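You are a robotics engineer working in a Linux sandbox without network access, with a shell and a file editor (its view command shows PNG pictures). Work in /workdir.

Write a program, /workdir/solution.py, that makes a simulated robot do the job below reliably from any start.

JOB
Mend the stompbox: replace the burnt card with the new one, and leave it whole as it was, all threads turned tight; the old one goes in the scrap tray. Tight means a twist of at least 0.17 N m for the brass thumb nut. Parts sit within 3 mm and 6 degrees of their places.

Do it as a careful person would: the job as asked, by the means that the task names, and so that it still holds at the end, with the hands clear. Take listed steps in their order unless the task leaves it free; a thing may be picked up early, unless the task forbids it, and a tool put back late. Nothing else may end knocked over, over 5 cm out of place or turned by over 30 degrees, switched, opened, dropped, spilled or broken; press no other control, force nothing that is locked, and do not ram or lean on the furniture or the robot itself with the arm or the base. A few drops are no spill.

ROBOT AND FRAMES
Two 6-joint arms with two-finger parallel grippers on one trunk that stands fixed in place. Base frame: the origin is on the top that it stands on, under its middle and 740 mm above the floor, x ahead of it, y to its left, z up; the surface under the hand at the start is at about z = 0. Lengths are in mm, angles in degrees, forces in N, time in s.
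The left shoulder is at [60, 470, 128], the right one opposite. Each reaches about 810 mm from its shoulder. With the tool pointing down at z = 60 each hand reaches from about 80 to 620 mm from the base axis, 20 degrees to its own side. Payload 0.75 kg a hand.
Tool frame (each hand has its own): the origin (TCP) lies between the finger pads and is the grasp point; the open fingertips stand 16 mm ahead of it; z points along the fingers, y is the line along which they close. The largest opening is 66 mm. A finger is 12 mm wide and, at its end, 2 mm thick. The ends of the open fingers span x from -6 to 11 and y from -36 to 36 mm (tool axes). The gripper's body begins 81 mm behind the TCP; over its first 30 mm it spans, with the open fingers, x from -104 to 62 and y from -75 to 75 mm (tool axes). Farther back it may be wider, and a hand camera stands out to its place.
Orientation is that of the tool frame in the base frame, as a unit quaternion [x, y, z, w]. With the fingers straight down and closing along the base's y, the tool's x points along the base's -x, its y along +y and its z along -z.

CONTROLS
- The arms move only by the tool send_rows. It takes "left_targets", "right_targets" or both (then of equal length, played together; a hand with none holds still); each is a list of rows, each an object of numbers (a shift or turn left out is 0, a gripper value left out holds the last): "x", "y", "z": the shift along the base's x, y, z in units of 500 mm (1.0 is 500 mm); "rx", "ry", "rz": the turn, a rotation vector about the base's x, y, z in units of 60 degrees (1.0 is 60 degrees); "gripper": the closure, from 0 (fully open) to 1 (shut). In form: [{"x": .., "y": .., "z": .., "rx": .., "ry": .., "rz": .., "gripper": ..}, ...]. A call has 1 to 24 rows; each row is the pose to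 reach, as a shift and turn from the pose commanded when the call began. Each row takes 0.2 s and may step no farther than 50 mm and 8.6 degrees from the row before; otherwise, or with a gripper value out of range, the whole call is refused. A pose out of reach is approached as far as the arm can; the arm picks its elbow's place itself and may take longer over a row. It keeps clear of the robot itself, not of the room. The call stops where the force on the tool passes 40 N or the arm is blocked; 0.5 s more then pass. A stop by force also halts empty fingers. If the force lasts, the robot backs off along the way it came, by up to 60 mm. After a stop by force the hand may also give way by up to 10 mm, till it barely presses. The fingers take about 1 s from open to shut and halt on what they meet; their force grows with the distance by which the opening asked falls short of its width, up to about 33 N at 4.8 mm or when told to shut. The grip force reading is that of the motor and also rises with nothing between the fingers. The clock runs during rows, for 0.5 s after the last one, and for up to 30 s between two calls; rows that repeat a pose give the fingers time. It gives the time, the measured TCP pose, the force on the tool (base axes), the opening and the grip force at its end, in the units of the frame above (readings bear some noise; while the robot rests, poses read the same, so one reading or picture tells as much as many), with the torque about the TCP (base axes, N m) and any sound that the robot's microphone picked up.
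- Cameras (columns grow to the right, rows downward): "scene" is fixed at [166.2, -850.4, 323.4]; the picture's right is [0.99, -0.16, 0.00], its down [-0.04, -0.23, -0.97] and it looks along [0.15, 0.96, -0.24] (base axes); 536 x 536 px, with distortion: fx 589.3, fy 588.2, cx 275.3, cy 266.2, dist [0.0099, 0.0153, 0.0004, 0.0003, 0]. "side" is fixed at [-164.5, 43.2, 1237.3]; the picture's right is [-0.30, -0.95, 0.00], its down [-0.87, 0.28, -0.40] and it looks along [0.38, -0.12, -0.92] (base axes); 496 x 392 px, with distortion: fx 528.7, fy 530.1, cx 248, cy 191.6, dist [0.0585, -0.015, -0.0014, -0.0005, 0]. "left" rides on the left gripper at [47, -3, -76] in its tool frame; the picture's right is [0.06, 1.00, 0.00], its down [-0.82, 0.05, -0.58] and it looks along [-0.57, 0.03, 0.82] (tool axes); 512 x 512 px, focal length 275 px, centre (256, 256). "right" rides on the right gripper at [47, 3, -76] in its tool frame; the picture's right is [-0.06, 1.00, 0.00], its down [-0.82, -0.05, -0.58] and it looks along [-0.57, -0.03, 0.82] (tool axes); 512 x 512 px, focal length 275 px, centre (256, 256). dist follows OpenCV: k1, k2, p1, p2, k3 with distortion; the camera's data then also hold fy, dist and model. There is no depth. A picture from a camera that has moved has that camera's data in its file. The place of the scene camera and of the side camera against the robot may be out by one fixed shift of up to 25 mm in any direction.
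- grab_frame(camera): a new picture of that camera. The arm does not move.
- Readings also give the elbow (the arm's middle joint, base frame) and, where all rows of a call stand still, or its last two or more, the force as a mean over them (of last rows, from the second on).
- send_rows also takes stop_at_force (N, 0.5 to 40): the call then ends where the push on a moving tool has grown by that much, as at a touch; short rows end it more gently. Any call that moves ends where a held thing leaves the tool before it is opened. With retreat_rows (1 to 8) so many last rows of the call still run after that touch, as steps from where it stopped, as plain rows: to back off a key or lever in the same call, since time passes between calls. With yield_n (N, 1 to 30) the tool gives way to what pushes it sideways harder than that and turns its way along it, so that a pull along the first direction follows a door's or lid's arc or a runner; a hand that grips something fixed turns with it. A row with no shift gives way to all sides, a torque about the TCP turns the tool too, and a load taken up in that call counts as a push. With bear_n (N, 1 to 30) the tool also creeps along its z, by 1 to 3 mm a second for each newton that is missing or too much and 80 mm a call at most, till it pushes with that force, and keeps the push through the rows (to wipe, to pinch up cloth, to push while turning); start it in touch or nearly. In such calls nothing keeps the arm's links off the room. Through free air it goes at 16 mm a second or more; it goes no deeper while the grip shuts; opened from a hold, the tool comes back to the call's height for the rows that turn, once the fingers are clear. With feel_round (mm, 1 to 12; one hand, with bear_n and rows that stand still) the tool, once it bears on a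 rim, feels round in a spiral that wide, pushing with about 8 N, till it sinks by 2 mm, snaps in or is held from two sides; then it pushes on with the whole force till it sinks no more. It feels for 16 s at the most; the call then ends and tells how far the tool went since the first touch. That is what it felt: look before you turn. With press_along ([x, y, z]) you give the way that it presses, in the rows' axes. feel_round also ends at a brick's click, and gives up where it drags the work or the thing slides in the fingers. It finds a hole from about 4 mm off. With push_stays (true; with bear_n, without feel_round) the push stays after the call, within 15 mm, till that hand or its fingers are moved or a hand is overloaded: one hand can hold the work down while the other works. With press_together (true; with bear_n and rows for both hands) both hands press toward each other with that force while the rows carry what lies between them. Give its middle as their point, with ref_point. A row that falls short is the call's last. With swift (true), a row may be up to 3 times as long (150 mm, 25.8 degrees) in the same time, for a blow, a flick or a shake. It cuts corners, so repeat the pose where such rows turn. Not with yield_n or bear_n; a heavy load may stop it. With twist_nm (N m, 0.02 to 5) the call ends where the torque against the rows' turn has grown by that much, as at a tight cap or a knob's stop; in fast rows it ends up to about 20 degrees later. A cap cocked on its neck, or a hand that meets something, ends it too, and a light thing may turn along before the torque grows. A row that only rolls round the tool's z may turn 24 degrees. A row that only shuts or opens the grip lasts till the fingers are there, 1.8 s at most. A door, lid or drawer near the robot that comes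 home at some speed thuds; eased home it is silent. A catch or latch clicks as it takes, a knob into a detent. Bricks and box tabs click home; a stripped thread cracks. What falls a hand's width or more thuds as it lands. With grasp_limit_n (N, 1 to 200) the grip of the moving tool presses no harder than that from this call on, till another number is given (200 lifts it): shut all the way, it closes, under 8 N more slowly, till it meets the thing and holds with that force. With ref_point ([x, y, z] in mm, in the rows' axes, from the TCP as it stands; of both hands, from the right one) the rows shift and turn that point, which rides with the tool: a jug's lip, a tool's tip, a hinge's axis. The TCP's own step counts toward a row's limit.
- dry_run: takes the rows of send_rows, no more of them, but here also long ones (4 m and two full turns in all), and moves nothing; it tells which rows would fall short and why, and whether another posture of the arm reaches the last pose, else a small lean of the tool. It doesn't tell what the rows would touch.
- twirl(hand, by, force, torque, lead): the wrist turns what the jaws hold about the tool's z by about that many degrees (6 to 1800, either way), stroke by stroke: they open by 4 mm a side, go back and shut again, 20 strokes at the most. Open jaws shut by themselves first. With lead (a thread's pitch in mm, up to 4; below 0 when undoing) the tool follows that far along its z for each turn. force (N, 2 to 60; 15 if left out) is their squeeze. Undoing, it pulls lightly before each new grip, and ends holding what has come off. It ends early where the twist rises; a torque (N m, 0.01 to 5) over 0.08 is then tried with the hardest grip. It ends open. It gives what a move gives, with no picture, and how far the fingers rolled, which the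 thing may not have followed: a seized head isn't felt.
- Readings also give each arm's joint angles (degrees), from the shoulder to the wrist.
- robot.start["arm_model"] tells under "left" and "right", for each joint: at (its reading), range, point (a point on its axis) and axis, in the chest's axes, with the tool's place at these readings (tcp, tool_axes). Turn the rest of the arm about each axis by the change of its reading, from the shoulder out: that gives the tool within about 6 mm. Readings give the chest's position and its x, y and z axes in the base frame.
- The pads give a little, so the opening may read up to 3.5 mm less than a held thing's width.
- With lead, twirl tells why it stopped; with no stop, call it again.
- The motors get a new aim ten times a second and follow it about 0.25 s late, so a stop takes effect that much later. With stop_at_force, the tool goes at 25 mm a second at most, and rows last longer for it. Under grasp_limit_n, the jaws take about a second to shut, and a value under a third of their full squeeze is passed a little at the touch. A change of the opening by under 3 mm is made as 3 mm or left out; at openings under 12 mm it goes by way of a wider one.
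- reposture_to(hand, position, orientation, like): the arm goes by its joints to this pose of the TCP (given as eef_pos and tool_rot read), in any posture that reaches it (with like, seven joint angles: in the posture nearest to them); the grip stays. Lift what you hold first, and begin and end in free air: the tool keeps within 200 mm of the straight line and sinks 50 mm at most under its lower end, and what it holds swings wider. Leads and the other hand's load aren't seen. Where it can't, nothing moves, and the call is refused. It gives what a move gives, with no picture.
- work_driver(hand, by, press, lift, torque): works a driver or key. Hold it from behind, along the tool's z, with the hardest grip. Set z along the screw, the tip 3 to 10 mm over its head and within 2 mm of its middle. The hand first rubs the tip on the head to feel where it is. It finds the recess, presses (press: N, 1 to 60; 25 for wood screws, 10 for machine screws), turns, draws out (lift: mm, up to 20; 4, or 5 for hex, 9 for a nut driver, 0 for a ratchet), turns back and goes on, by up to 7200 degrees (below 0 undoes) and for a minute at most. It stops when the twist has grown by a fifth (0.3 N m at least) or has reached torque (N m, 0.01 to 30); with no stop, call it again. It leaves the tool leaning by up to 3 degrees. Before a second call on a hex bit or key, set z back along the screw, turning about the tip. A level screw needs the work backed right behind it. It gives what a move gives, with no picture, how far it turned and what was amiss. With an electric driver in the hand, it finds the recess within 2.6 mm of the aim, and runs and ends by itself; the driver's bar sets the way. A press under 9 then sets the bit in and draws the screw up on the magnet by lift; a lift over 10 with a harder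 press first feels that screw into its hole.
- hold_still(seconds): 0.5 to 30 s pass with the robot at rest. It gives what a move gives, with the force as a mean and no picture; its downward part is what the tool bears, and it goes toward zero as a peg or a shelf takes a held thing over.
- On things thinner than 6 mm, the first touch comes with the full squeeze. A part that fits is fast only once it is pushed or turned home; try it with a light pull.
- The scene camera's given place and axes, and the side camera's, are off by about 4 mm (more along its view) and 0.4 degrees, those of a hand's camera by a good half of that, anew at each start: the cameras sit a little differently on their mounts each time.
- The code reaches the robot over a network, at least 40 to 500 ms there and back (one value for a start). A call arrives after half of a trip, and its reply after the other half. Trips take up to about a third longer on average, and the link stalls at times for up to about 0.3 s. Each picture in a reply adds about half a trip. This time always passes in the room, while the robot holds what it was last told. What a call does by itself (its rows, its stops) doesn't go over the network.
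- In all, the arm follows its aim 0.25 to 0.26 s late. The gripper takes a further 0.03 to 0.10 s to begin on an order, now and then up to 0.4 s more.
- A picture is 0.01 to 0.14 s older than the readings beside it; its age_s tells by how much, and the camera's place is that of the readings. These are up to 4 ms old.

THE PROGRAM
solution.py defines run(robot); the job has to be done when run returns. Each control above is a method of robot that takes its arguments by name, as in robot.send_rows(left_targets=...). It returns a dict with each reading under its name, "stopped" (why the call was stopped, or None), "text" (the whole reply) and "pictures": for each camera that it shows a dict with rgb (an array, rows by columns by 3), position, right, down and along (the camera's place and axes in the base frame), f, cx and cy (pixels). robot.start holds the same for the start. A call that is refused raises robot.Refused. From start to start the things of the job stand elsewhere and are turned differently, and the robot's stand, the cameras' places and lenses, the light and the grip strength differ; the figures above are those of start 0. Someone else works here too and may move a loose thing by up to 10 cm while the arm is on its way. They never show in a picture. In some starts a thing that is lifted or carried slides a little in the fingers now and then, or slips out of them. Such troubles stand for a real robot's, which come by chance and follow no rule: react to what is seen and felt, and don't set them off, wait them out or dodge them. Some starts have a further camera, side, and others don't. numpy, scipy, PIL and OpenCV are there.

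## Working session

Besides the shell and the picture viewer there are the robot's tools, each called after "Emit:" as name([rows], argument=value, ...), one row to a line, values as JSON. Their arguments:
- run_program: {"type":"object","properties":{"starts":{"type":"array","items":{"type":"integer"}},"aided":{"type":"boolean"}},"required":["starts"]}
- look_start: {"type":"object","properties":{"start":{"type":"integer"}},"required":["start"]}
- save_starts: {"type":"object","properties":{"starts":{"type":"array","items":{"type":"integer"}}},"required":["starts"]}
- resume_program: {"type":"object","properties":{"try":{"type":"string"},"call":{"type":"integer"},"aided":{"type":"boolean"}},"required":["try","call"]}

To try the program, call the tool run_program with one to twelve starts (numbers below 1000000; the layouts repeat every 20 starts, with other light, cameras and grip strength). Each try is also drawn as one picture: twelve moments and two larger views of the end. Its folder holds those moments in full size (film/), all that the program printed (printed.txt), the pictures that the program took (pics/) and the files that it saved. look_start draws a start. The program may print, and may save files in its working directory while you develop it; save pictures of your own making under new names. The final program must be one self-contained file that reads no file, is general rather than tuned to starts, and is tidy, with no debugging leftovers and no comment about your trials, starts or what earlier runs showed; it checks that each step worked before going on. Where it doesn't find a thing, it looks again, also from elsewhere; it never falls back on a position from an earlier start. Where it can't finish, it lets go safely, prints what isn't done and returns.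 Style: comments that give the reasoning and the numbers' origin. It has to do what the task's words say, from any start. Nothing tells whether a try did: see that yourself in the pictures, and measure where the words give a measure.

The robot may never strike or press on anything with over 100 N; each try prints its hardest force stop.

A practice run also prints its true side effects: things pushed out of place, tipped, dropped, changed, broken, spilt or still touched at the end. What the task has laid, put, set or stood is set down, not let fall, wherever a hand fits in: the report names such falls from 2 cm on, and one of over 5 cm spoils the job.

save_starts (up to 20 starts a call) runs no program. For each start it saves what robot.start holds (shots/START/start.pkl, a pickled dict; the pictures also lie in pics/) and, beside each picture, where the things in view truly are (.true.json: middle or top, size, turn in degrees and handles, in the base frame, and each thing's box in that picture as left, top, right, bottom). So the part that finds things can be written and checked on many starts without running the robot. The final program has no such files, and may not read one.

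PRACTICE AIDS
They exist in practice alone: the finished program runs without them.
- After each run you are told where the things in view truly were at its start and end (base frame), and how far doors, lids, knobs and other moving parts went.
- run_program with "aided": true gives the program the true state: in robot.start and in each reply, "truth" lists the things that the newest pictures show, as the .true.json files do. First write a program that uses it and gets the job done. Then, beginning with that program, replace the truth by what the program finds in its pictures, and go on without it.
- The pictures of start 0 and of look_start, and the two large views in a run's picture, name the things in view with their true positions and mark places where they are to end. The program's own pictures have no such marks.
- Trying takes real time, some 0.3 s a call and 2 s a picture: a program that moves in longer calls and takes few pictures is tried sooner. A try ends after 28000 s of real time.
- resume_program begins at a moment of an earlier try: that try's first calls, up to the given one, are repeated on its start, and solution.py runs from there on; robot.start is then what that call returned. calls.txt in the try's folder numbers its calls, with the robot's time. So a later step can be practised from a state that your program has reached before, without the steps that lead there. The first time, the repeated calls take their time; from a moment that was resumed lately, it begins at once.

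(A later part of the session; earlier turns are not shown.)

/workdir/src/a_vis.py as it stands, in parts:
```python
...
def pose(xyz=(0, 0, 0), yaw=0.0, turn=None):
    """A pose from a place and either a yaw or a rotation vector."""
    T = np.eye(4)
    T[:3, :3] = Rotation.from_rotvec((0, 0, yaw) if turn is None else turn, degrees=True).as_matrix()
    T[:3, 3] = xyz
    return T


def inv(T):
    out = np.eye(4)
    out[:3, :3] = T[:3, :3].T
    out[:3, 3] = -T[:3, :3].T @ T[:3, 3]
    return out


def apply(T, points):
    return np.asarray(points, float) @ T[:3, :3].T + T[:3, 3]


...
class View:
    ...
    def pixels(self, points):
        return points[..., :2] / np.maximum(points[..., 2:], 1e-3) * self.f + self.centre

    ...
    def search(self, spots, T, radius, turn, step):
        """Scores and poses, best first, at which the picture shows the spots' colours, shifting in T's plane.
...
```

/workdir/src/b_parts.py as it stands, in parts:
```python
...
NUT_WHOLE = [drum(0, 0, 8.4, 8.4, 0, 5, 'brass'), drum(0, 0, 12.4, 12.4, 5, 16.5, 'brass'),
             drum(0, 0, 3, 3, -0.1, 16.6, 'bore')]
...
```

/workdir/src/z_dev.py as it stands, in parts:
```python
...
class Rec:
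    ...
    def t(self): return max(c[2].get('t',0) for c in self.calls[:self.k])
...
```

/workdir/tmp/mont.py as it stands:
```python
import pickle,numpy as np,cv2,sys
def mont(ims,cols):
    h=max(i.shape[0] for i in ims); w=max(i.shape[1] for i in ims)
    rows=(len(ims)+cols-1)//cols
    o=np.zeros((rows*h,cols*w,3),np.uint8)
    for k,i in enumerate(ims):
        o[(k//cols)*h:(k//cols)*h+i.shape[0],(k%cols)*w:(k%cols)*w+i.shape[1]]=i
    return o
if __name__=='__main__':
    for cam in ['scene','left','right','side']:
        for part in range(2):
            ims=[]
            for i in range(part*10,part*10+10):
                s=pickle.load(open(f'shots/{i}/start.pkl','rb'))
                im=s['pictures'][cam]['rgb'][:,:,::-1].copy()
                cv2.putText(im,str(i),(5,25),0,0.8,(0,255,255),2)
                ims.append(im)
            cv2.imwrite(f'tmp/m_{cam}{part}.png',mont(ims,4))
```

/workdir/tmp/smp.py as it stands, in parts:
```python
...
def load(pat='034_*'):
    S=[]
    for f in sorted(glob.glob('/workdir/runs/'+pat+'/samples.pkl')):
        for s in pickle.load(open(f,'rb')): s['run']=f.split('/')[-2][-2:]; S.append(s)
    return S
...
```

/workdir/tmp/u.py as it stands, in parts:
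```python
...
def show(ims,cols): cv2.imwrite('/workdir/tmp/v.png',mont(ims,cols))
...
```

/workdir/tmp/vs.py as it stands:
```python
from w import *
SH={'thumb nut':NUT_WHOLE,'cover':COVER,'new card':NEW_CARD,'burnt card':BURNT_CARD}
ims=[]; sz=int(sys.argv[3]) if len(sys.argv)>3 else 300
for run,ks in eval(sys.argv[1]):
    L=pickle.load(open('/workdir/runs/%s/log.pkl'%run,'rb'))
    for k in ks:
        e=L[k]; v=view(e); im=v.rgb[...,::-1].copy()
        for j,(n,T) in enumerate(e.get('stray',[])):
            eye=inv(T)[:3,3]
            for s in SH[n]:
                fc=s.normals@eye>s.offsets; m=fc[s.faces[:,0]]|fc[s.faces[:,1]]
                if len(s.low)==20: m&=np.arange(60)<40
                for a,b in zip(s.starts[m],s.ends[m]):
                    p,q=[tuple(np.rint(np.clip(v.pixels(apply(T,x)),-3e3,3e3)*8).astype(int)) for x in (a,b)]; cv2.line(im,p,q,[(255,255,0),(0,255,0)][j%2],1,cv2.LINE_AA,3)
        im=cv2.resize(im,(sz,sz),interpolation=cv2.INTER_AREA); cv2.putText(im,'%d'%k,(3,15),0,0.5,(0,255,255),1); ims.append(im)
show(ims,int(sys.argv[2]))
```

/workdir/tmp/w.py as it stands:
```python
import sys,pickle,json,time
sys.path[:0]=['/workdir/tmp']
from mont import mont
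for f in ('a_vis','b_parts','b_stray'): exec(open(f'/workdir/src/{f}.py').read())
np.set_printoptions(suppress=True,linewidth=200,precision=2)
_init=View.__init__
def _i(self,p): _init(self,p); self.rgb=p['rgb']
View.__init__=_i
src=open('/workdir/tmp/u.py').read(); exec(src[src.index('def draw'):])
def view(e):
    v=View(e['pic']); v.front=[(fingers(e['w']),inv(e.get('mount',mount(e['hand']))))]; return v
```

```bash
cd /workdir; grep -A110 "tighten the first nut" runs/056_start221/log.txt | grep -v "align\|lower\| saw stompbox" | cut -c1-210
```

```text
470 ===== tighten the first nut t=855
470 grip right 0.0 cost 31
476    stud 1.0 20 [-0.62  0.37]
478   #62 r saw thumb nut 0.95 52 at [271.26 -79.08   2.06] -95.9 moved [ 3.39 -1.29 -0.75 -0.  ] lean [3.33 1.37] spare 118
480   #63 r saw thumb nut 0.87 82 at [270.07 -78.52   1.19] -95.9 moved [-0.44 -1.24 -0.86  0.  ] lean [3.33 1.37] spare 145
483   #64 r saw thumb nut 0.90 81 at [269.87 -78.61   1.09] -95.9 moved [ 0.11 -0.2  -0.11  0.  ] lean [3.33 1.37] spare 152
485 hold thumb nut 23.2
487   #65 held thumb nut 0.95 35 moved [ 0.55  0.35  0.    0.01  0.01 -0.  ] at [ 0.23 -0.01 20.11] sd [0.18 0.19 0.07 0.7  0.69 0.01]
487 carry [(0, 46), (np.int64(2), 46), (np.int64(2), 58), (np.int64(3), 58), (np.int64(3), 70), (np.int64(7), 70), (np.int64(7), 82), (np.int64(11), 82), (np.int64(11), 94)] 17
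492 SHORT stopped in row 5 (right hand): the held thing left the tool; the commanded pose is now the measured one {}
493 settled  [330.4 -60.6  71.3] f [-2.0, -1.2, -1.5] tq 0.01 w 0.0 20.0 q6 65.0 lag -0.05  
494 SETBACK the thumb nut slipped out of the fingers
498   #66 NOT FOUND stompbox 30 None
498 tray score 0.94
498   #66 r saw scrap tray 0.00 0 at [ 352.16 -193.79    0.  ] -76.0 moved [-2.  2.  0.  4.] lean [3.33 1.37] spare 50
498   #66 NOT FOUND burnt card 30 None
498   #66 coarse thumb nut 0.46 [ 333.42 -105.72    9.13] tilt 24
500   #67 r saw burnt card 0.88 147 at [ 358.63 -197.51    4.22] -76.6 moved [-0.5   3.43  0.55  0.78] lean [3.44 1.26] spare 144
502 tray score 0.99
502   #68 r saw scrap tray 0.00 0 at [ 350.71 -187.97    0.  ] -76.0 moved [-6. -0. -0.  0.] lean [3.38 1.22] spare 110
502   #68 NOT FOUND burnt card 30 None
504   #69 close thumb nut 0.41 [ 333.59 -105.96    8.99] tilt 4 ([np.float64(0.6842105263157895), np.float64(0.7777777777777778), np.float64(0.6666666666666666)], [np.True_, np.True_, np.True_])
504   stray at [ 333.54 -106.08   21.33] tilt 0 room -2 reach 455
504   truth  [ 308.44 -106.23   99.3 ] f [0.9, 1.0, -0.9] tq -0.02 w 66.0 0.0 q6 58.6 lag -0.15  brass thu 434,76,55/119/0 brass thu 334,-115,9/-113/180
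504 any grip cost 274 25 tilt 40 against 140 squeeze 0
507   #70 follow -0.05 [-19.29 -46.23   0.  ]
507    exact False
507 SETBACK the thumb nut isn't where it was seen
511 tray score 1.00
511   #71 r saw scrap tray 0.00 0 at [ 350.22 -194.28    0.  ] -80.0 moved [ 6. -2.  0. -4.] lean [3.38 1.22] spare 78
511   #71 r saw burnt card 0.85 80 at [ 356.33 -197.92    3.94] -78.0 moved [-0.21 -2.53 -0.33 -1.33] lean [3.38 1.22] spare 78
511   #71 coarse thumb nut 0.42 [374.9  -84.18  17.72] tilt 33
515 tray score 0.88
515   #73 r saw scrap tray 0.00 0 at [ 359.38 -188.6     0.  ] -80.0 moved [-4. 10. -0.  0.] lean [3.54 1.26] spare 68
515   #73 NOT FOUND burnt card 30 None
517   #74 r saw burnt card 0.87 145 at [ 357.23 -198.06    3.06] -77.2 moved [-0.08  0.8  -1.    0.79] lean [3.54 1.26] spare 94
517   #74 close thumb nut 0.46 [379.63 -80.16   2.76] tilt 11 ([np.float64(0.7368421052631579), np.float64(0.7894736842105263), np.float64(0.825)], [np.True_, np.True_, np.True_])
517   stray at [379.97 -80.33  15.07] tilt 0 room 18 reach 504
517   truth  [351.28 -83.76 109.67] f [-0.8, -2.5, -0.7] tq -0.03 w 66.0 0.1 q6 55.3 lag 0.08  brass thu 434,76,55/119/0 brass thu 380,-89,9/-118/180
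517 any grip cost 315 25 tilt 40 against 140 squeeze 0
521   #75 follow 0.14 [ -8.57 -12.38   0.  ]
521    exact False
535 hold thumb nut 15.6
535 SETBACK the thumb nut isn't between the fingers
540 tray score 0.99
540   #76 r saw scrap tray 0.00 0 at [ 354.51 -195.55    0.  ] -80.0 moved [ 6. -6.  0.  0.] lean [3.47 1.31] spare 37
540   #76 r saw burnt card 0.85 83 at [ 354.61 -198.43    4.3 ] -78.5 moved [-0.59 -2.63  0.93 -1.37] lean [3.47 1.31] spare 37
540   #76 coarse thumb nut 0.47 [392.42 -73.35   7.63] tilt 2
544   #78 NOT FOUND burnt card 30 None
546   #79 close thumb nut 0.46 [393.65 -71.75   1.05] tilt 14 ([np.float64(0.7368421052631579), np.float64(0.7), np.float64(0.8205128205128205)], [np.True_, np.True_, np.True_])
546   stray at [394.03 -71.43  13.33] tilt 0 room 12 reach 520
546   truth  [367.18 -73.77  98.88] f [1.3, 1.7, -0.3] tq 0.01 w 65.6 0.1 q6 54.4 lag -0.16  
546 any grip cost 320 25 tilt 50 against 130 squeeze 0
550   #80 follow 0.09 [-10.31 -18.21   0.  ]
550    exact False
558 hold thumb nut 15.6
558 SETBACK the thumb nut isn't between the fingers
563 tray score 0.83
563   #81 r saw scrap tray 0.00 0 at [ 354.51 -195.55    0.  ] -76.0 moved [0. 0. 0. 4.] lean [3.42 1.38] spare 24
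563   #81 NOT FOUND burnt card 30 None
563   #81 coarse thumb nut 0.45 [403.27 -65.77  10.85] tilt 9
567   #83 NOT FOUND burnt card 30 None
569   #84 close thumb nut 0.44 [405.13 -63.49  -0.84] tilt 17 ([np.float64(0.696969696969697), np.float64(0.7878787878787878), np.float64(0.7)], [np.True_, np.True_, np.True_])
569   stray at [405.71 -63.35  11.42] tilt 0 room 3 reach 534
569   truth  [379.01 -66.49 101.5 ] f [-2.0, -2.5, -1.1] tq 0.15 w 65.6 0.0 q6 53.9 lag -0.25  brass thu 434,76,55/119/0 brass thu 406,-71,9/-104/180
569 any grip cost 305 25 tilt 50 against 130 squeeze 0
573   #85 follow 0.20 [-14.1  -15.14   0.  ]
573    exact False
586 hold thumb nut 15.6
586 SETBACK the thumb nut isn't between the fingers
591   #86 NOT FOUND burnt card 30 None
591   #86 coarse thumb nut 0.40 [419.54 -60.46  13.58] tilt 82
597   #89 close thumb nut 0.34 [420.81 -59.33   5.83] tilt 80 ([np.float64(0.78125), np.float64(1.0), np.float64(0.6666666666666666)], [np.True_, np.True_, np.True_])
597   stray at [421.17 -57.35  16.5 ] tilt 0 room -1 reach 548
597   truth  [393.58 -61.   101.34] f [1.9, 1.8, -1.3] tq 0.03 w 65.6 0.0 q6 52.4 lag -0.10  
597 any grip cost 307 25 tilt 50 against 130 squeeze 0
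601   #90 follow 0.16 [-11.64 -19.47   0.  ]
601    exact False
613 hold thumb nut 0.0
613 SETBACK the thumb nut isn't between the fingers
619   #91 coarse thumb nut 0.41 [432.08 -60.69  16.41] tilt 99
625   #94 close thumb nut 0.33 [434.56 -61.09   7.39] tilt 83 ([np.float64(0.6363636363636364), np.float64(1.0), np.float64(0.5675675675675675)], [np.True_, np.False_, np.True_])
625   stray at [434.2  -59.08  17.93] tilt 0 room -1 reach 556
625   truth  [407.03 -62.27 108.62] f [-1.3, -0.5, -0.3] tq 0.01 w 65.8 0.1 q6 51.5 lag -0.32  brass thu 434,79,55/120/0 brass thu 435,-66,9/-109/180
625 any grip cost 280 25 tilt 50 against 130 squeeze 0
629   #95 follow 0.11 [-10.79 -22.21   0.  ]
629    exact False
639 hold thumb nut 0.0
639 SETBACK the thumb nut isn't between the fingers
645   #96 coarse thumb nut 0.37 [446.63 -62.12   4.16] tilt 16
651   #99 close thumb nut 0.31 [445.9  -61.89   5.34] tilt 23 ([np.float64(0.5945945945945946), np.float64(1.0), np.float64(0.5897435897435898)], [np.True_, np.True_, np.True_])
651   stray at [446.02 -61.09  17.52] tilt 0 room 1 reach 562
651   truth  [419.87 -62.67  99.68] f [-7.2, -9.7, -3.3] tq 0.04 w 65.6 0.0 q6 50.0 lag -0.21  brass thu 434,79,55/121/0 brass thu 447,-68,9/-112/180
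651 any grip cost 288 25 tilt 50 against 130 squeeze 0
655   #100 follow 0.15 [-11.28 -19.72   0.  ]
655    exact False
664 hold thumb nut 0.0
664 SETBACK the thumb nut isn't between the fingers
669 ===== end cpu 103 t=1344
```

```bash
cd /workdir/tmp; python vs.py "[('056_start221',[69,70,74,75,79,80,84,85])]" 4 450; cat > t78.py <<'EOF'
import pickle,sys,numpy as np
from scipy.spatial.transform import Rotation as R
c=pickle.load(open('/workdir/runs/056_start221/calls.pkl','rb'))
for j in list(range(503,509))+list(range(517,537)):
    r=c[j][2]; s='right'
    if s+'_eef_pos' not in r: continue
    T=r.get('truth',[]); print(j,r[s+'_eef_pos'],R.from_quat(r[s+'_tool_rot']).as_matrix()[:,2].round(2),R.from_quat(r[s+'_tool_rot']).as_matrix()[:,1].round(2),r[s+'_grip_width'],r[s+'_joint angles'],[(t['centre'],t.get('tilt')) for t in T if t['name'] in('brass thumb nut',) and t['centre'][2]<40],r['stopped'])
EOF
python t78.py
```

```text
503 [308.2, -105.9, 99.4] [ 0.06 -0.02 -1.  ] [ 0.    1.   -0.02] 66.0 [57.3, 18.5, 0.0, 89.9, -3.7, 70.4, 58.7] [([334.0, -115.0, 9.0], 180)] None
505 [320.6, -76.5, 95.4] [ 0.26 -0.62 -0.74] [0.94 0.34 0.04] 39.0 [68.0, 47.1, 0.0, 51.4, -30.4, 111.0, 135.3] [([334.0, -115.0, 9.0], 180)] None
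506 [323.2, -75.8, 57.2] [ 0.26 -0.61 -0.74] [0.94 0.34 0.05] 39.0 [67.8, 49.5, 0.0, 54.3, -29.6, 106.0, 138.1] [([380.0, -89.0, 9.0], 180)] None
508 [324.0, -75.5, 56.2] [ 0.27 -0.61 -0.75] [0.94 0.35 0.05] 53.0 [67.8, 49.5, 0.0, 54.5, -29.8, 105.7, 138.2] [([380.0, -89.0, 9.0], 180)] None
518 [372.9, -106.5, 102.3] [ 0.01  0.51 -0.86] [-0.96  0.25  0.14] 39.0 [40.0, 15.0, 0.0, 100.3, 31.4, 47.8, -51.5] [([380.0, -89.0, 9.0], 180)] None
519 [379.1, -111.8, 99.6] [ 0.05  0.63 -0.78] [-1.    0.   -0.06] 39.0 [37.0, 13.6, 0.0, 106.6, 45.1, 41.5, -84.1] [([380.0, -89.0, 9.0], 180)] None
520 [378.5, -111.6, 50.9] [ 0.04  0.62 -0.78] [-1.   -0.   -0.06] 39.0 [37.0, 18.7, 0.0, 109.6, 52.8, 36.3, -94.1] [([380.0, -89.0, 9.0], 180)] None
522 [381.0, -105.9, 39.9] [ 0.04  0.62 -0.78] [-1.   -0.   -0.06] 39.0 [37.5, 20.9, 0.0, 108.7, 54.0, 35.3, -95.1] [([380.0, -89.0, 9.0], 180)] None
523 [381.8, -104.5, 43.7] [ 0.05  0.63 -0.77] [-1.    0.   -0.07] 39.0 [37.6, 20.4, 0.0, 108.9, 54.8, 34.7, -95.7] [([380.0, -89.0, 9.0], 180)] None
524 [380.0, -105.8, 40.3] [ 0.04  0.62 -0.78] [-1.   -0.   -0.06] 39.0 [37.6, 20.7, 0.0, 108.9, 54.0, 35.1, -94.9] [([380.0, -89.0, 9.0], 180)] None
525 [380.6, -104.1, 44.1] [ 0.05  0.63 -0.77] [-1.   -0.   -0.06] 39.0 [37.7, 20.3, 0.0, 108.8, 54.5, 35.0, -95.4] [([380.0, -89.0, 9.0], 180)] None
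526 [380.3, -97.1, 32.5] [ 0.05  0.63 -0.78] [-1.   -0.   -0.06] 39.0 [38.5, 22.4, 0.0, 108.2, 55.9, 33.9, -96.7] [([380.0, -89.0, 9.0], 180)] None
527 [381.6, -89.8, 25.5] [ 0.05  0.63 -0.78] [-1.    0.   -0.06] 39.0 [39.3, 24.0, 0.0, 107.0, 56.4, 33.0, -96.3] [] None
528 [381.6, -89.6, 27.2] [ 0.05  0.63 -0.78] [-1.   -0.   -0.07] 39.0 [39.3, 23.8, 0.0, 107.1, 56.3, 33.0, -96.4] [([381.0, -86.0, 9.0], 180)] None
529 [380.1, -90.0, 26.4] [ 0.05  0.63 -0.78] [-1.   -0.   -0.06] 39.0 [39.3, 23.8, 0.0, 107.3, 56.7, 33.1, -96.8] [([381.0, -86.0, 9.0], 180)] None
530 [384.0, -82.6, 24.8] [ 0.06  0.64 -0.77] [-1.    0.01 -0.07] 39.0 [39.8, 24.8, 0.0, 106.3, 58.1, 32.1, -97.2] [([385.0, -80.0, 9.0], 180)] None
531 [384.1, -82.4, 24.9] [ 0.06  0.64 -0.77] [-1.    0.01 -0.07] 39.2 [39.9, 24.8, 0.0, 106.2, 57.9, 32.0, -97.0] [([385.0, -80.0, 9.0], 180)] None
532 [384.0, -82.2, 24.9] [ 0.06  0.64 -0.77] [-1.    0.01 -0.07] 39.0 [39.9, 24.8, 0.0, 106.3, 58.2, 31.9, -97.4] [([385.0, -80.0, 9.0], 180)] None
533 [383.5, -82.3, 24.8] [ 0.06  0.64 -0.77] [-1.    0.01 -0.07] 38.8 [39.8, 24.8, 0.0, 106.2, 58.2, 32.3, -97.5] [([384.0, -80.0, 9.0], 178)] None
534 [384.1, -82.2, 25.1] [ 0.06  0.64 -0.77] [-1.    0.01 -0.07] 39.2 [39.8, 24.8, 0.0, 106.2, 58.0, 32.1, -97.3] [([385.0, -80.0, 9.0], 180)] None
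535 [383.5, -81.8, 25.3] [ 0.06  0.64 -0.77] [-1.    0.01 -0.07] 15.6 [39.9, 24.8, 0.0, 106.2, 58.0, 32.1, -97.3] [([394.0, -79.0, 9.0], 180)] None
536 [383.5, -81.7, 25.3] [ 0.06  0.64 -0.77] [-1.    0.01 -0.07] 29.6 [39.9, 24.8, 0.0, 106.2, 58.0, 32.1, -97.3] [] None
```

View /workdir/tmp/v.png

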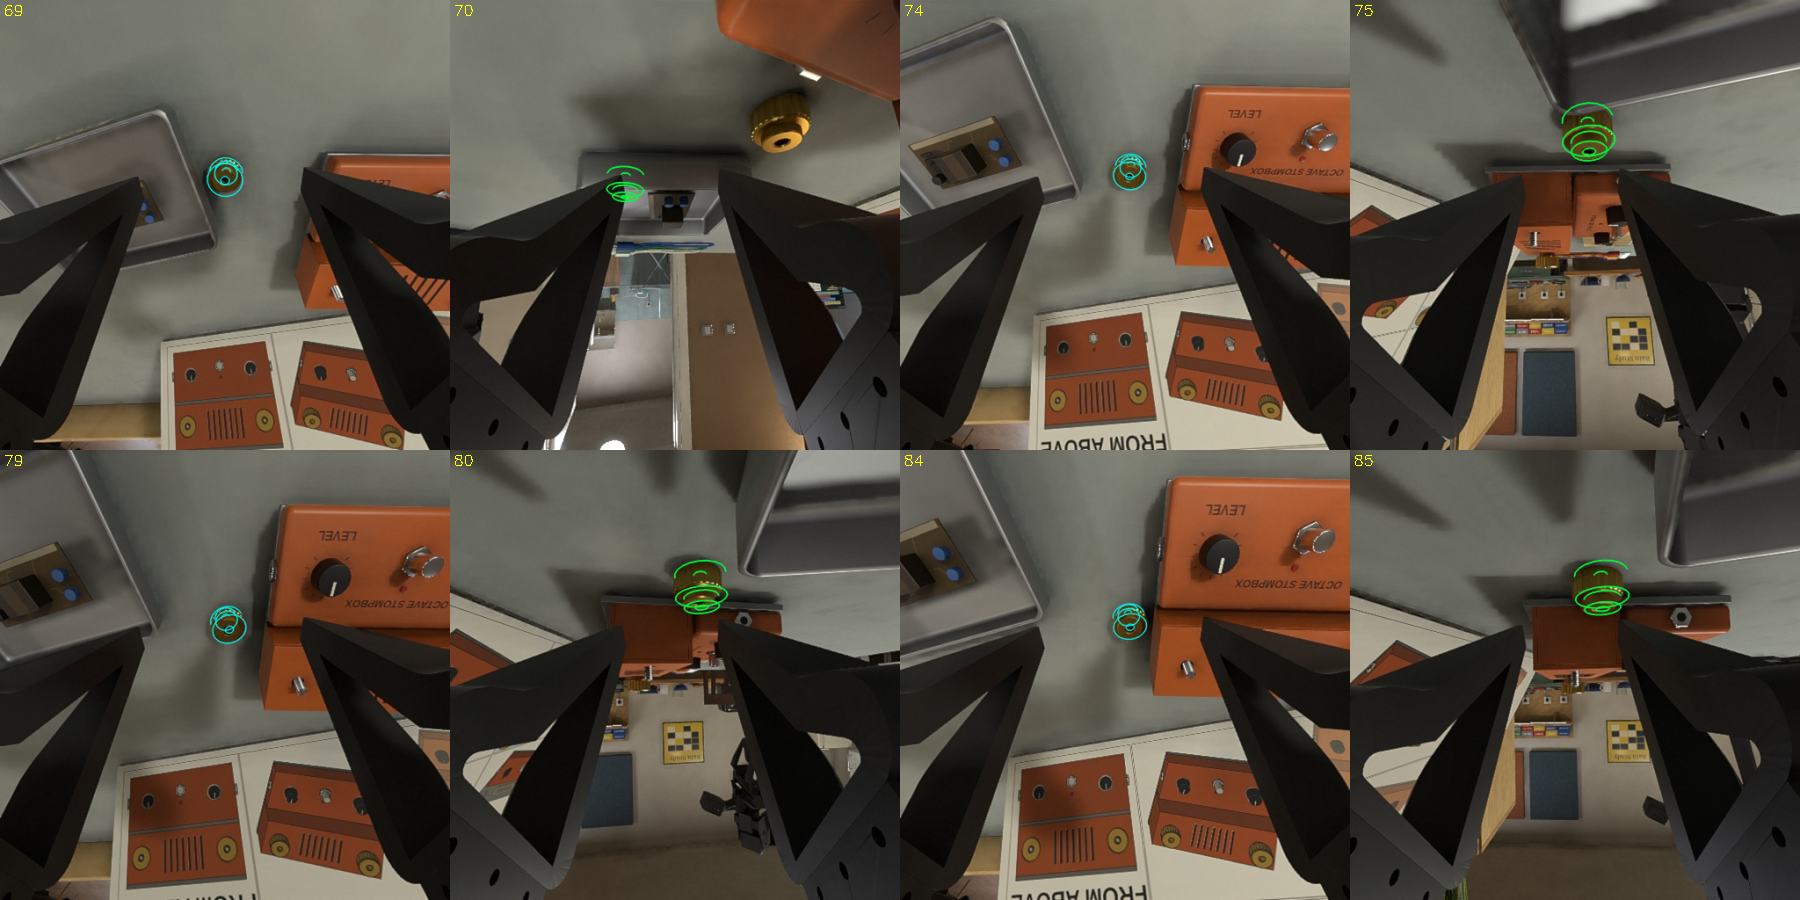

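```bash
cd /workdir; cat > tmp/t79.py <<'EOF'
import re,glob
for f in sorted(glob.glob('/workdir/runs/0[3-5]*/log.txt')):
    run=f.split('/')[-2]
    if run<'036': continue
    L=open(f).read().split('\n'); name=None
    for i,l in enumerate(L):
        m=re.search(r'close (thumb nut|cover|new card|burnt card)',l)
        if m: name=m[1]
        m=re.search(r'any grip cost (\d+) ([\d.]+) tilt (\d+) against (\d+)',l)
        if not m or int(m[3])<15: continue
        out=[]
        for x in L[i+1:i+12]:
            q=re.search(r'#(\d+) follow (\S+) \[(.*)\]',x)
            if q: out.append('#%s v %s [%s]'%(q[1],q[2],','.join('%.0f'%float(a) for a in q[3].split()[:2])))
            q=re.search(r'exact \[(.*)\]',x)
            if q: out.append('ex [%s]'%','.join('%.0f'%float(a) for a in q[1].split()[:3]))
            if ' hold ' in x: out.append('hold '+x.split()[-1])
            if 'SETBACK' in x: out.append('FAIL '+x.split('SETBACK')[1][-26:]); break
            if 'park tilt' in x: break
        print(run[:3],run[9:],name[:5],'t%s a%s'%(m[3],m[4]),' '.join(out))
EOF
python tmp/t79.py; cat src/x_exp.py
```

```text
039 21 cover t16 a10 #35 v 0.43 [5,14] ex [-1,2,2] hold 51.5
039 27 burnt t27 a30 #42 v 0.11 [2,6] ex [3,7,-4] hold 20.9
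040 33 burnt t21 a10 #67 v 0.23 [-0,4] ex [-2,6,5] hold 20.9
040 33 thumb t33 a40 #134 v 0.40 [-3,-4] FAIL d met something on its way
040 33 thumb t35 a40 #139 v 0.34 [-2,-9] FAIL d met something on its way
040 33 thumb t32 a40 #144 v 0.39 [-3,-8] FAIL d met something on its way
040 33 thumb t36 a40 #149 v 0.38 [-2,-5] hold 23.2
040 36 thumb t45 a40 #121 v 0.48 [4,-6] hold 23.4
041 64 thumb t35 a60 #56 v 0.31 [4,-4] hold 24.1
043 72 thumb t23 a80 #73 v 0.25 [-5,-0] hold 21.6
043 74 thumb t24 a100 #24 v 0.43 [1,-2] hold 23.2
043 74 thumb t24 a40 #32 v 0.47 [-5,-1] hold 24.0
043 75 thumb t33 a60 #11 v 0.01 [6,15] FAIL ut isn't where it was seen
043 75 thumb t29 a70 #16 v 0.49 [2,1] hold 23.9
044 93 thumb t20 a20 #77 v 0.21 [-10,2] hold 0.0 FAIL  isn't between the fingers
044 93 thumb t22 a30 #101 v 0.49 [0,5] hold 23.8
045 102 thumb t50 a130 #56 v 0.33 [-12,12] hold 23.0
045 102 thumb t47 a40 #63 v 0.36 [14,7] hold 23.8
046 108 cover t24 a20 #23 v 0.35 [-10,-13] ex [0,-2,0] hold 51.5
052 180 thumb t21 a70 #18 v 0.53 [-1,6] hold 23.5
052 182 cover t50 a130 #44 v 0.18 [-4,21] ex [3,14,-4] hold 53.2
052 182 cover t50 a120 #54 v 0.31 [-2,-4] hold 52.1
052 182 cover t50 a40 #62 v 0.37 [-5,4] ex [-2,-3,-4] hold 51.6
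056 218 thumb t26 a60 #18 v 0.44 [-2,-1] hold 23.2
056 221 thumb t40 a140 #70 v -0.05 [-19,-46] FAIL ut isn't where it was seen
056 221 thumb t40 a140 #75 v 0.14 [-9,-12] hold 15.6 FAIL  isn't between the fingers
056 221 thumb t50 a130 #80 v 0.09 [-10,-18] hold 15.6 FAIL  isn't between the fingers
056 221 thumb t50 a130 #85 v 0.20 [-14,-15] hold 15.6 FAIL  isn't between the fingers
056 221 thumb t50 a130 #90 v 0.16 [-12,-19] hold 0.0 FAIL  isn't between the fingers
056 221 thumb t50 a130 #95 v 0.11 [-11,-22] hold 0.0 FAIL  isn't between the fingers
056 221 thumb t50 a130 #100 v 0.15 [-11,-20] hold 0.0 FAIL  isn't between the fingers

def experiment(job): pass
SEED=0
def DROP(part,S): return None
```

```bash
cd /workdir/tmp; cat > t80.py <<'EOF'
from w import *
import re,glob
cases=[]
for f in sorted(glob.glob('/workdir/runs/0[3-5]*/log.txt')):
    run=f.split('/')[-2]
    if run<'040': continue
    L=open(f).read().split('\n'); name=None; P=None
    for i,l in enumerate(L):
        m=re.search(r'close (thumb nut|cover|new card|burnt card)',l)
        if m: name=m[1]
        m=re.search(r'any grip cost (\d+) ([\d.]+) tilt (\d+) against (\d+)',l)
        if m: tilt=int(m[3])
        q=re.search(r'#(\d+) follow (\S+) \[(.*)\]',l)
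        if q and name=='thumb nut':
            P=P or pickle.load(open('/workdir/runs/%s/log.pkl'%run,'rb')); e=P[int(q[1])]
            cases.append(dict(run=run,k=int(q[1]),vote=float(q[2]),shift=np.array(q[3].split(),float),tilt=tilt,e=e))
pickle.dump(cases,open('follow.pkl','wb')); print(len(cases))
EOF
python t80.py; cat > t81.py <<'EOF'
from w import *
cases=pickle.load(open('follow.pkl','rb')); ims=[]
def wire(im,v,T,col,o,z):
    eye=inv(T)[:3,3]
    for s in NUT_WHOLE[:2]:
        fc=s.normals@eye>s.offsets; m=fc[s.faces[:,0]]!=fc[s.faces[:,1]]
        for a,b in zip(s.starts[m],s.ends[m]):
            p,q=[tuple(np.rint(((v.pixels(apply(T,x))-o+0.5)*z-0.5)*8).astype(int)) for x in (a,b)]; cv2.line(im,p,q,col,1,cv2.LINE_AA,3)
for c in cases:
    if c['tilt']<15: continue
    e=c['e']; v=view(e); v.pose=e['tool']@e['mount']; T=e['stray'][0][1]; W=v.pose@T; old=pose(-c['shift'])@W
    mid=np.array([0,0,8.25]); To=inv(v.pose)@old
    # same direction as the follow, same distance as before
    a,b=apply(T,mid),apply(To,mid); T1=pose(a*(norm(b)/norm(a)-1))@T
    fits=[v.fit(NUT_WHOLE,pose(a*(norm(b)+d)/norm(a)-a)@T,(8,8,8,8,8,0.01),(6,4,3,2),mid) for d in (-8,0,8)]
    fit=max(fits,key=lambda f:f.share*f.count)
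    d=lambda X:(inv(e['tool'])@v.pose@X@pose(mid))[:3,3]-(inv(e['tool'])@old@pose(mid))[:3,3]
    print(len(ims),c['run'],c['k'],'t',c['tilt'],'v',c['vote'],'flat',d(T).round(),'plane',d(T1).round(),'edges',d(fit.T).round(),'%.2f'%fit.share,fit.count,'z',[round(d(f.T)[2]) for f in fits])
    o=np.clip(v.pixels(a).astype(int)-55,0,400); im=cv2.resize(v.rgb[o[1]:o[1]+110,o[0]:o[0]+110,::-1],None,fx=3,fy=3,interpolation=cv2.INTER_CUBIC)
    wire(im,v,To,(0,0,255),o,3); wire(im,v,fit.T,(0,255,0),o,3); cv2.putText(im,str(len(ims)),(3,15),0,0.5,(0,255,255),1); ims.append(im)
show(ims,6)
EOF
python t81.py
```

```text
38
0 040_start33 134 t 33 v 0.4 flat [-1. -4.  9.] plane [ 1. -4.  1.] edges [ 1. -3.  4.] 0.31 28 z [-6, 4, 8]
1 040_start33 139 t 35 v 0.34 flat [-2. -7.  8.] plane [ 1. -7.  0.] edges [-1. -6. 11.] 0.24 21 z [-8, 2, 11]
2 040_start33 144 t 32 v 0.39 flat [-1. -6.  9.] plane [ 2. -6.  1.] edges [ 1. -5.  0.] 0.26 23 z [-4, 0, 9]
3 040_start33 149 t 36 v 0.38 flat [ 0. -4.  5.] plane [ 2. -4.  1.] edges [ 3. -4. -5.] 0.29 26 z [-5, -3, 9]
4 040_start36 121 t 45 v 0.48 flat [-1.  6.  4.] plane [ 1.  6. -0.] edges [ 1.  6. -2.] 0.33 29 z [-5, -2, 0]
5 041_start64 56 t 35 v 0.31 flat [ 4. -2. -3.] plane [ 3. -2.  1.] edges [ 3. -2.  1.] 0.66 59 z [1, 2, 3]
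6 043_start72 73 t 23 v 0.25 flat [ 4. -3. -1.] plane [ 3. -3.  1.] edges [ 7. -1. -5.] 0.45 40 z [-5, 4, 10]
7 043_start74 24 t 24 v 0.43 flat [ 0. -2.  1.] plane [ 1. -2.  0.] edges [-1. -1.  3.] 0.36 30 z [-7, 3, 7]
8 043_start74 32 t 24 v 0.47 flat [ 5. -2. -2.] plane [ 4. -2.  1.] edges [ 2. -3.  6.] 0.92 80 z [4, 5, 6]
9 043_start75 11 t 33 v 0.01 flat [-13.  -1.   8.] plane [-8. -1. -3.] edges [-3. -1. -7.] 0.70 62 z [-7, -7, -6]
10 043_start75 16 t 29 v 0.49 flat [1. 2. 1.] plane [1. 2. 0.] edges [-2.  1. 10.] 0.33 29 z [-7, 5, 10]
11 044_start93 77 t 20 v 0.21 flat [ 9.  2. -3.] plane [8. 2. 2.] edges [ 4.  2. 20.] 1.00 65 z [13, 17, 20]
12 044_start93 101 t 22 v 0.49 flat [-4.  3.  2.] plane [-3.  3. -1.] edges [-2.  4. -4.] 0.43 37 z [-4, -2, -1]
13 045_start102 56 t 50 v 0.33 flat [ 11.  -2. -13.] plane [ 7. -2.  2.] edges [ 9. -2.  0.] 0.85 78 z [0, 1, 2]
14 045_start102 63 t 47 v 0.36 flat [ 11.   0. -11.] plane [7. 0. 2.] edges [7. 0. 2.] 0.92 79 z [2, 3, 4]
15 052_start180 18 t 21 v 0.53 flat [-4.  4.  1.] plane [-4.  4. -1.] edges [-2.  4. -4.] 0.96 85 z [-4, -4, -3]
16 056_start218 18 t 26 v 0.44 flat [2. 1. 1.] plane [2. 1. 1.] edges [-1.  4.  8.] 0.51 46 z [-7, -1, 8]
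17 056_start221 70 t 40 v -0.05 flat [-28. -34.  24.] plane [-13. -26.  -9.] edges [-10. -24. -16.] 0.00 0 z [-16, -9, -2]
18 056_start221 75 t 40 v 0.14 flat [ 9.  9. -8.] plane [7. 9. 2.] edges [7. 9. 1.] 0.67 61 z [-1, 0, 1]
19 056_start221 80 t 50 v 0.09 flat [ 10.  13. -12.] plane [ 6. 15.  2.] edges [ 8. 13.  0.] 0.71 67 z [0, 2, 3]
20 056_start221 85 t 50 v 0.2 flat [ 10.  14. -12.] plane [ 6. 15.  1.] edges [ 6. 13.  1.] 0.63 59 z [-2, 1, 2]
21 056_start221 90 t 50 v 0.16 flat [ 13.  12. -15.] plane [ 8. 13.  2.] edges [ 9. 12.  5.] 0.59 55 z [2, 5, 6]
22 056_start221 95 t 50 v 0.11 flat [ 14.  11. -17.] plane [ 9. 12.  3.] edges [10. 11.  7.] 0.63 52 z [3, 7, 8]
23 056_start221 100 t 50 v 0.15 flat [ 13.  11. -15.] plane [ 8. 12.  2.] edges [ 9. 11.  8.] 0.67 56 z [4, 5, 8]
```

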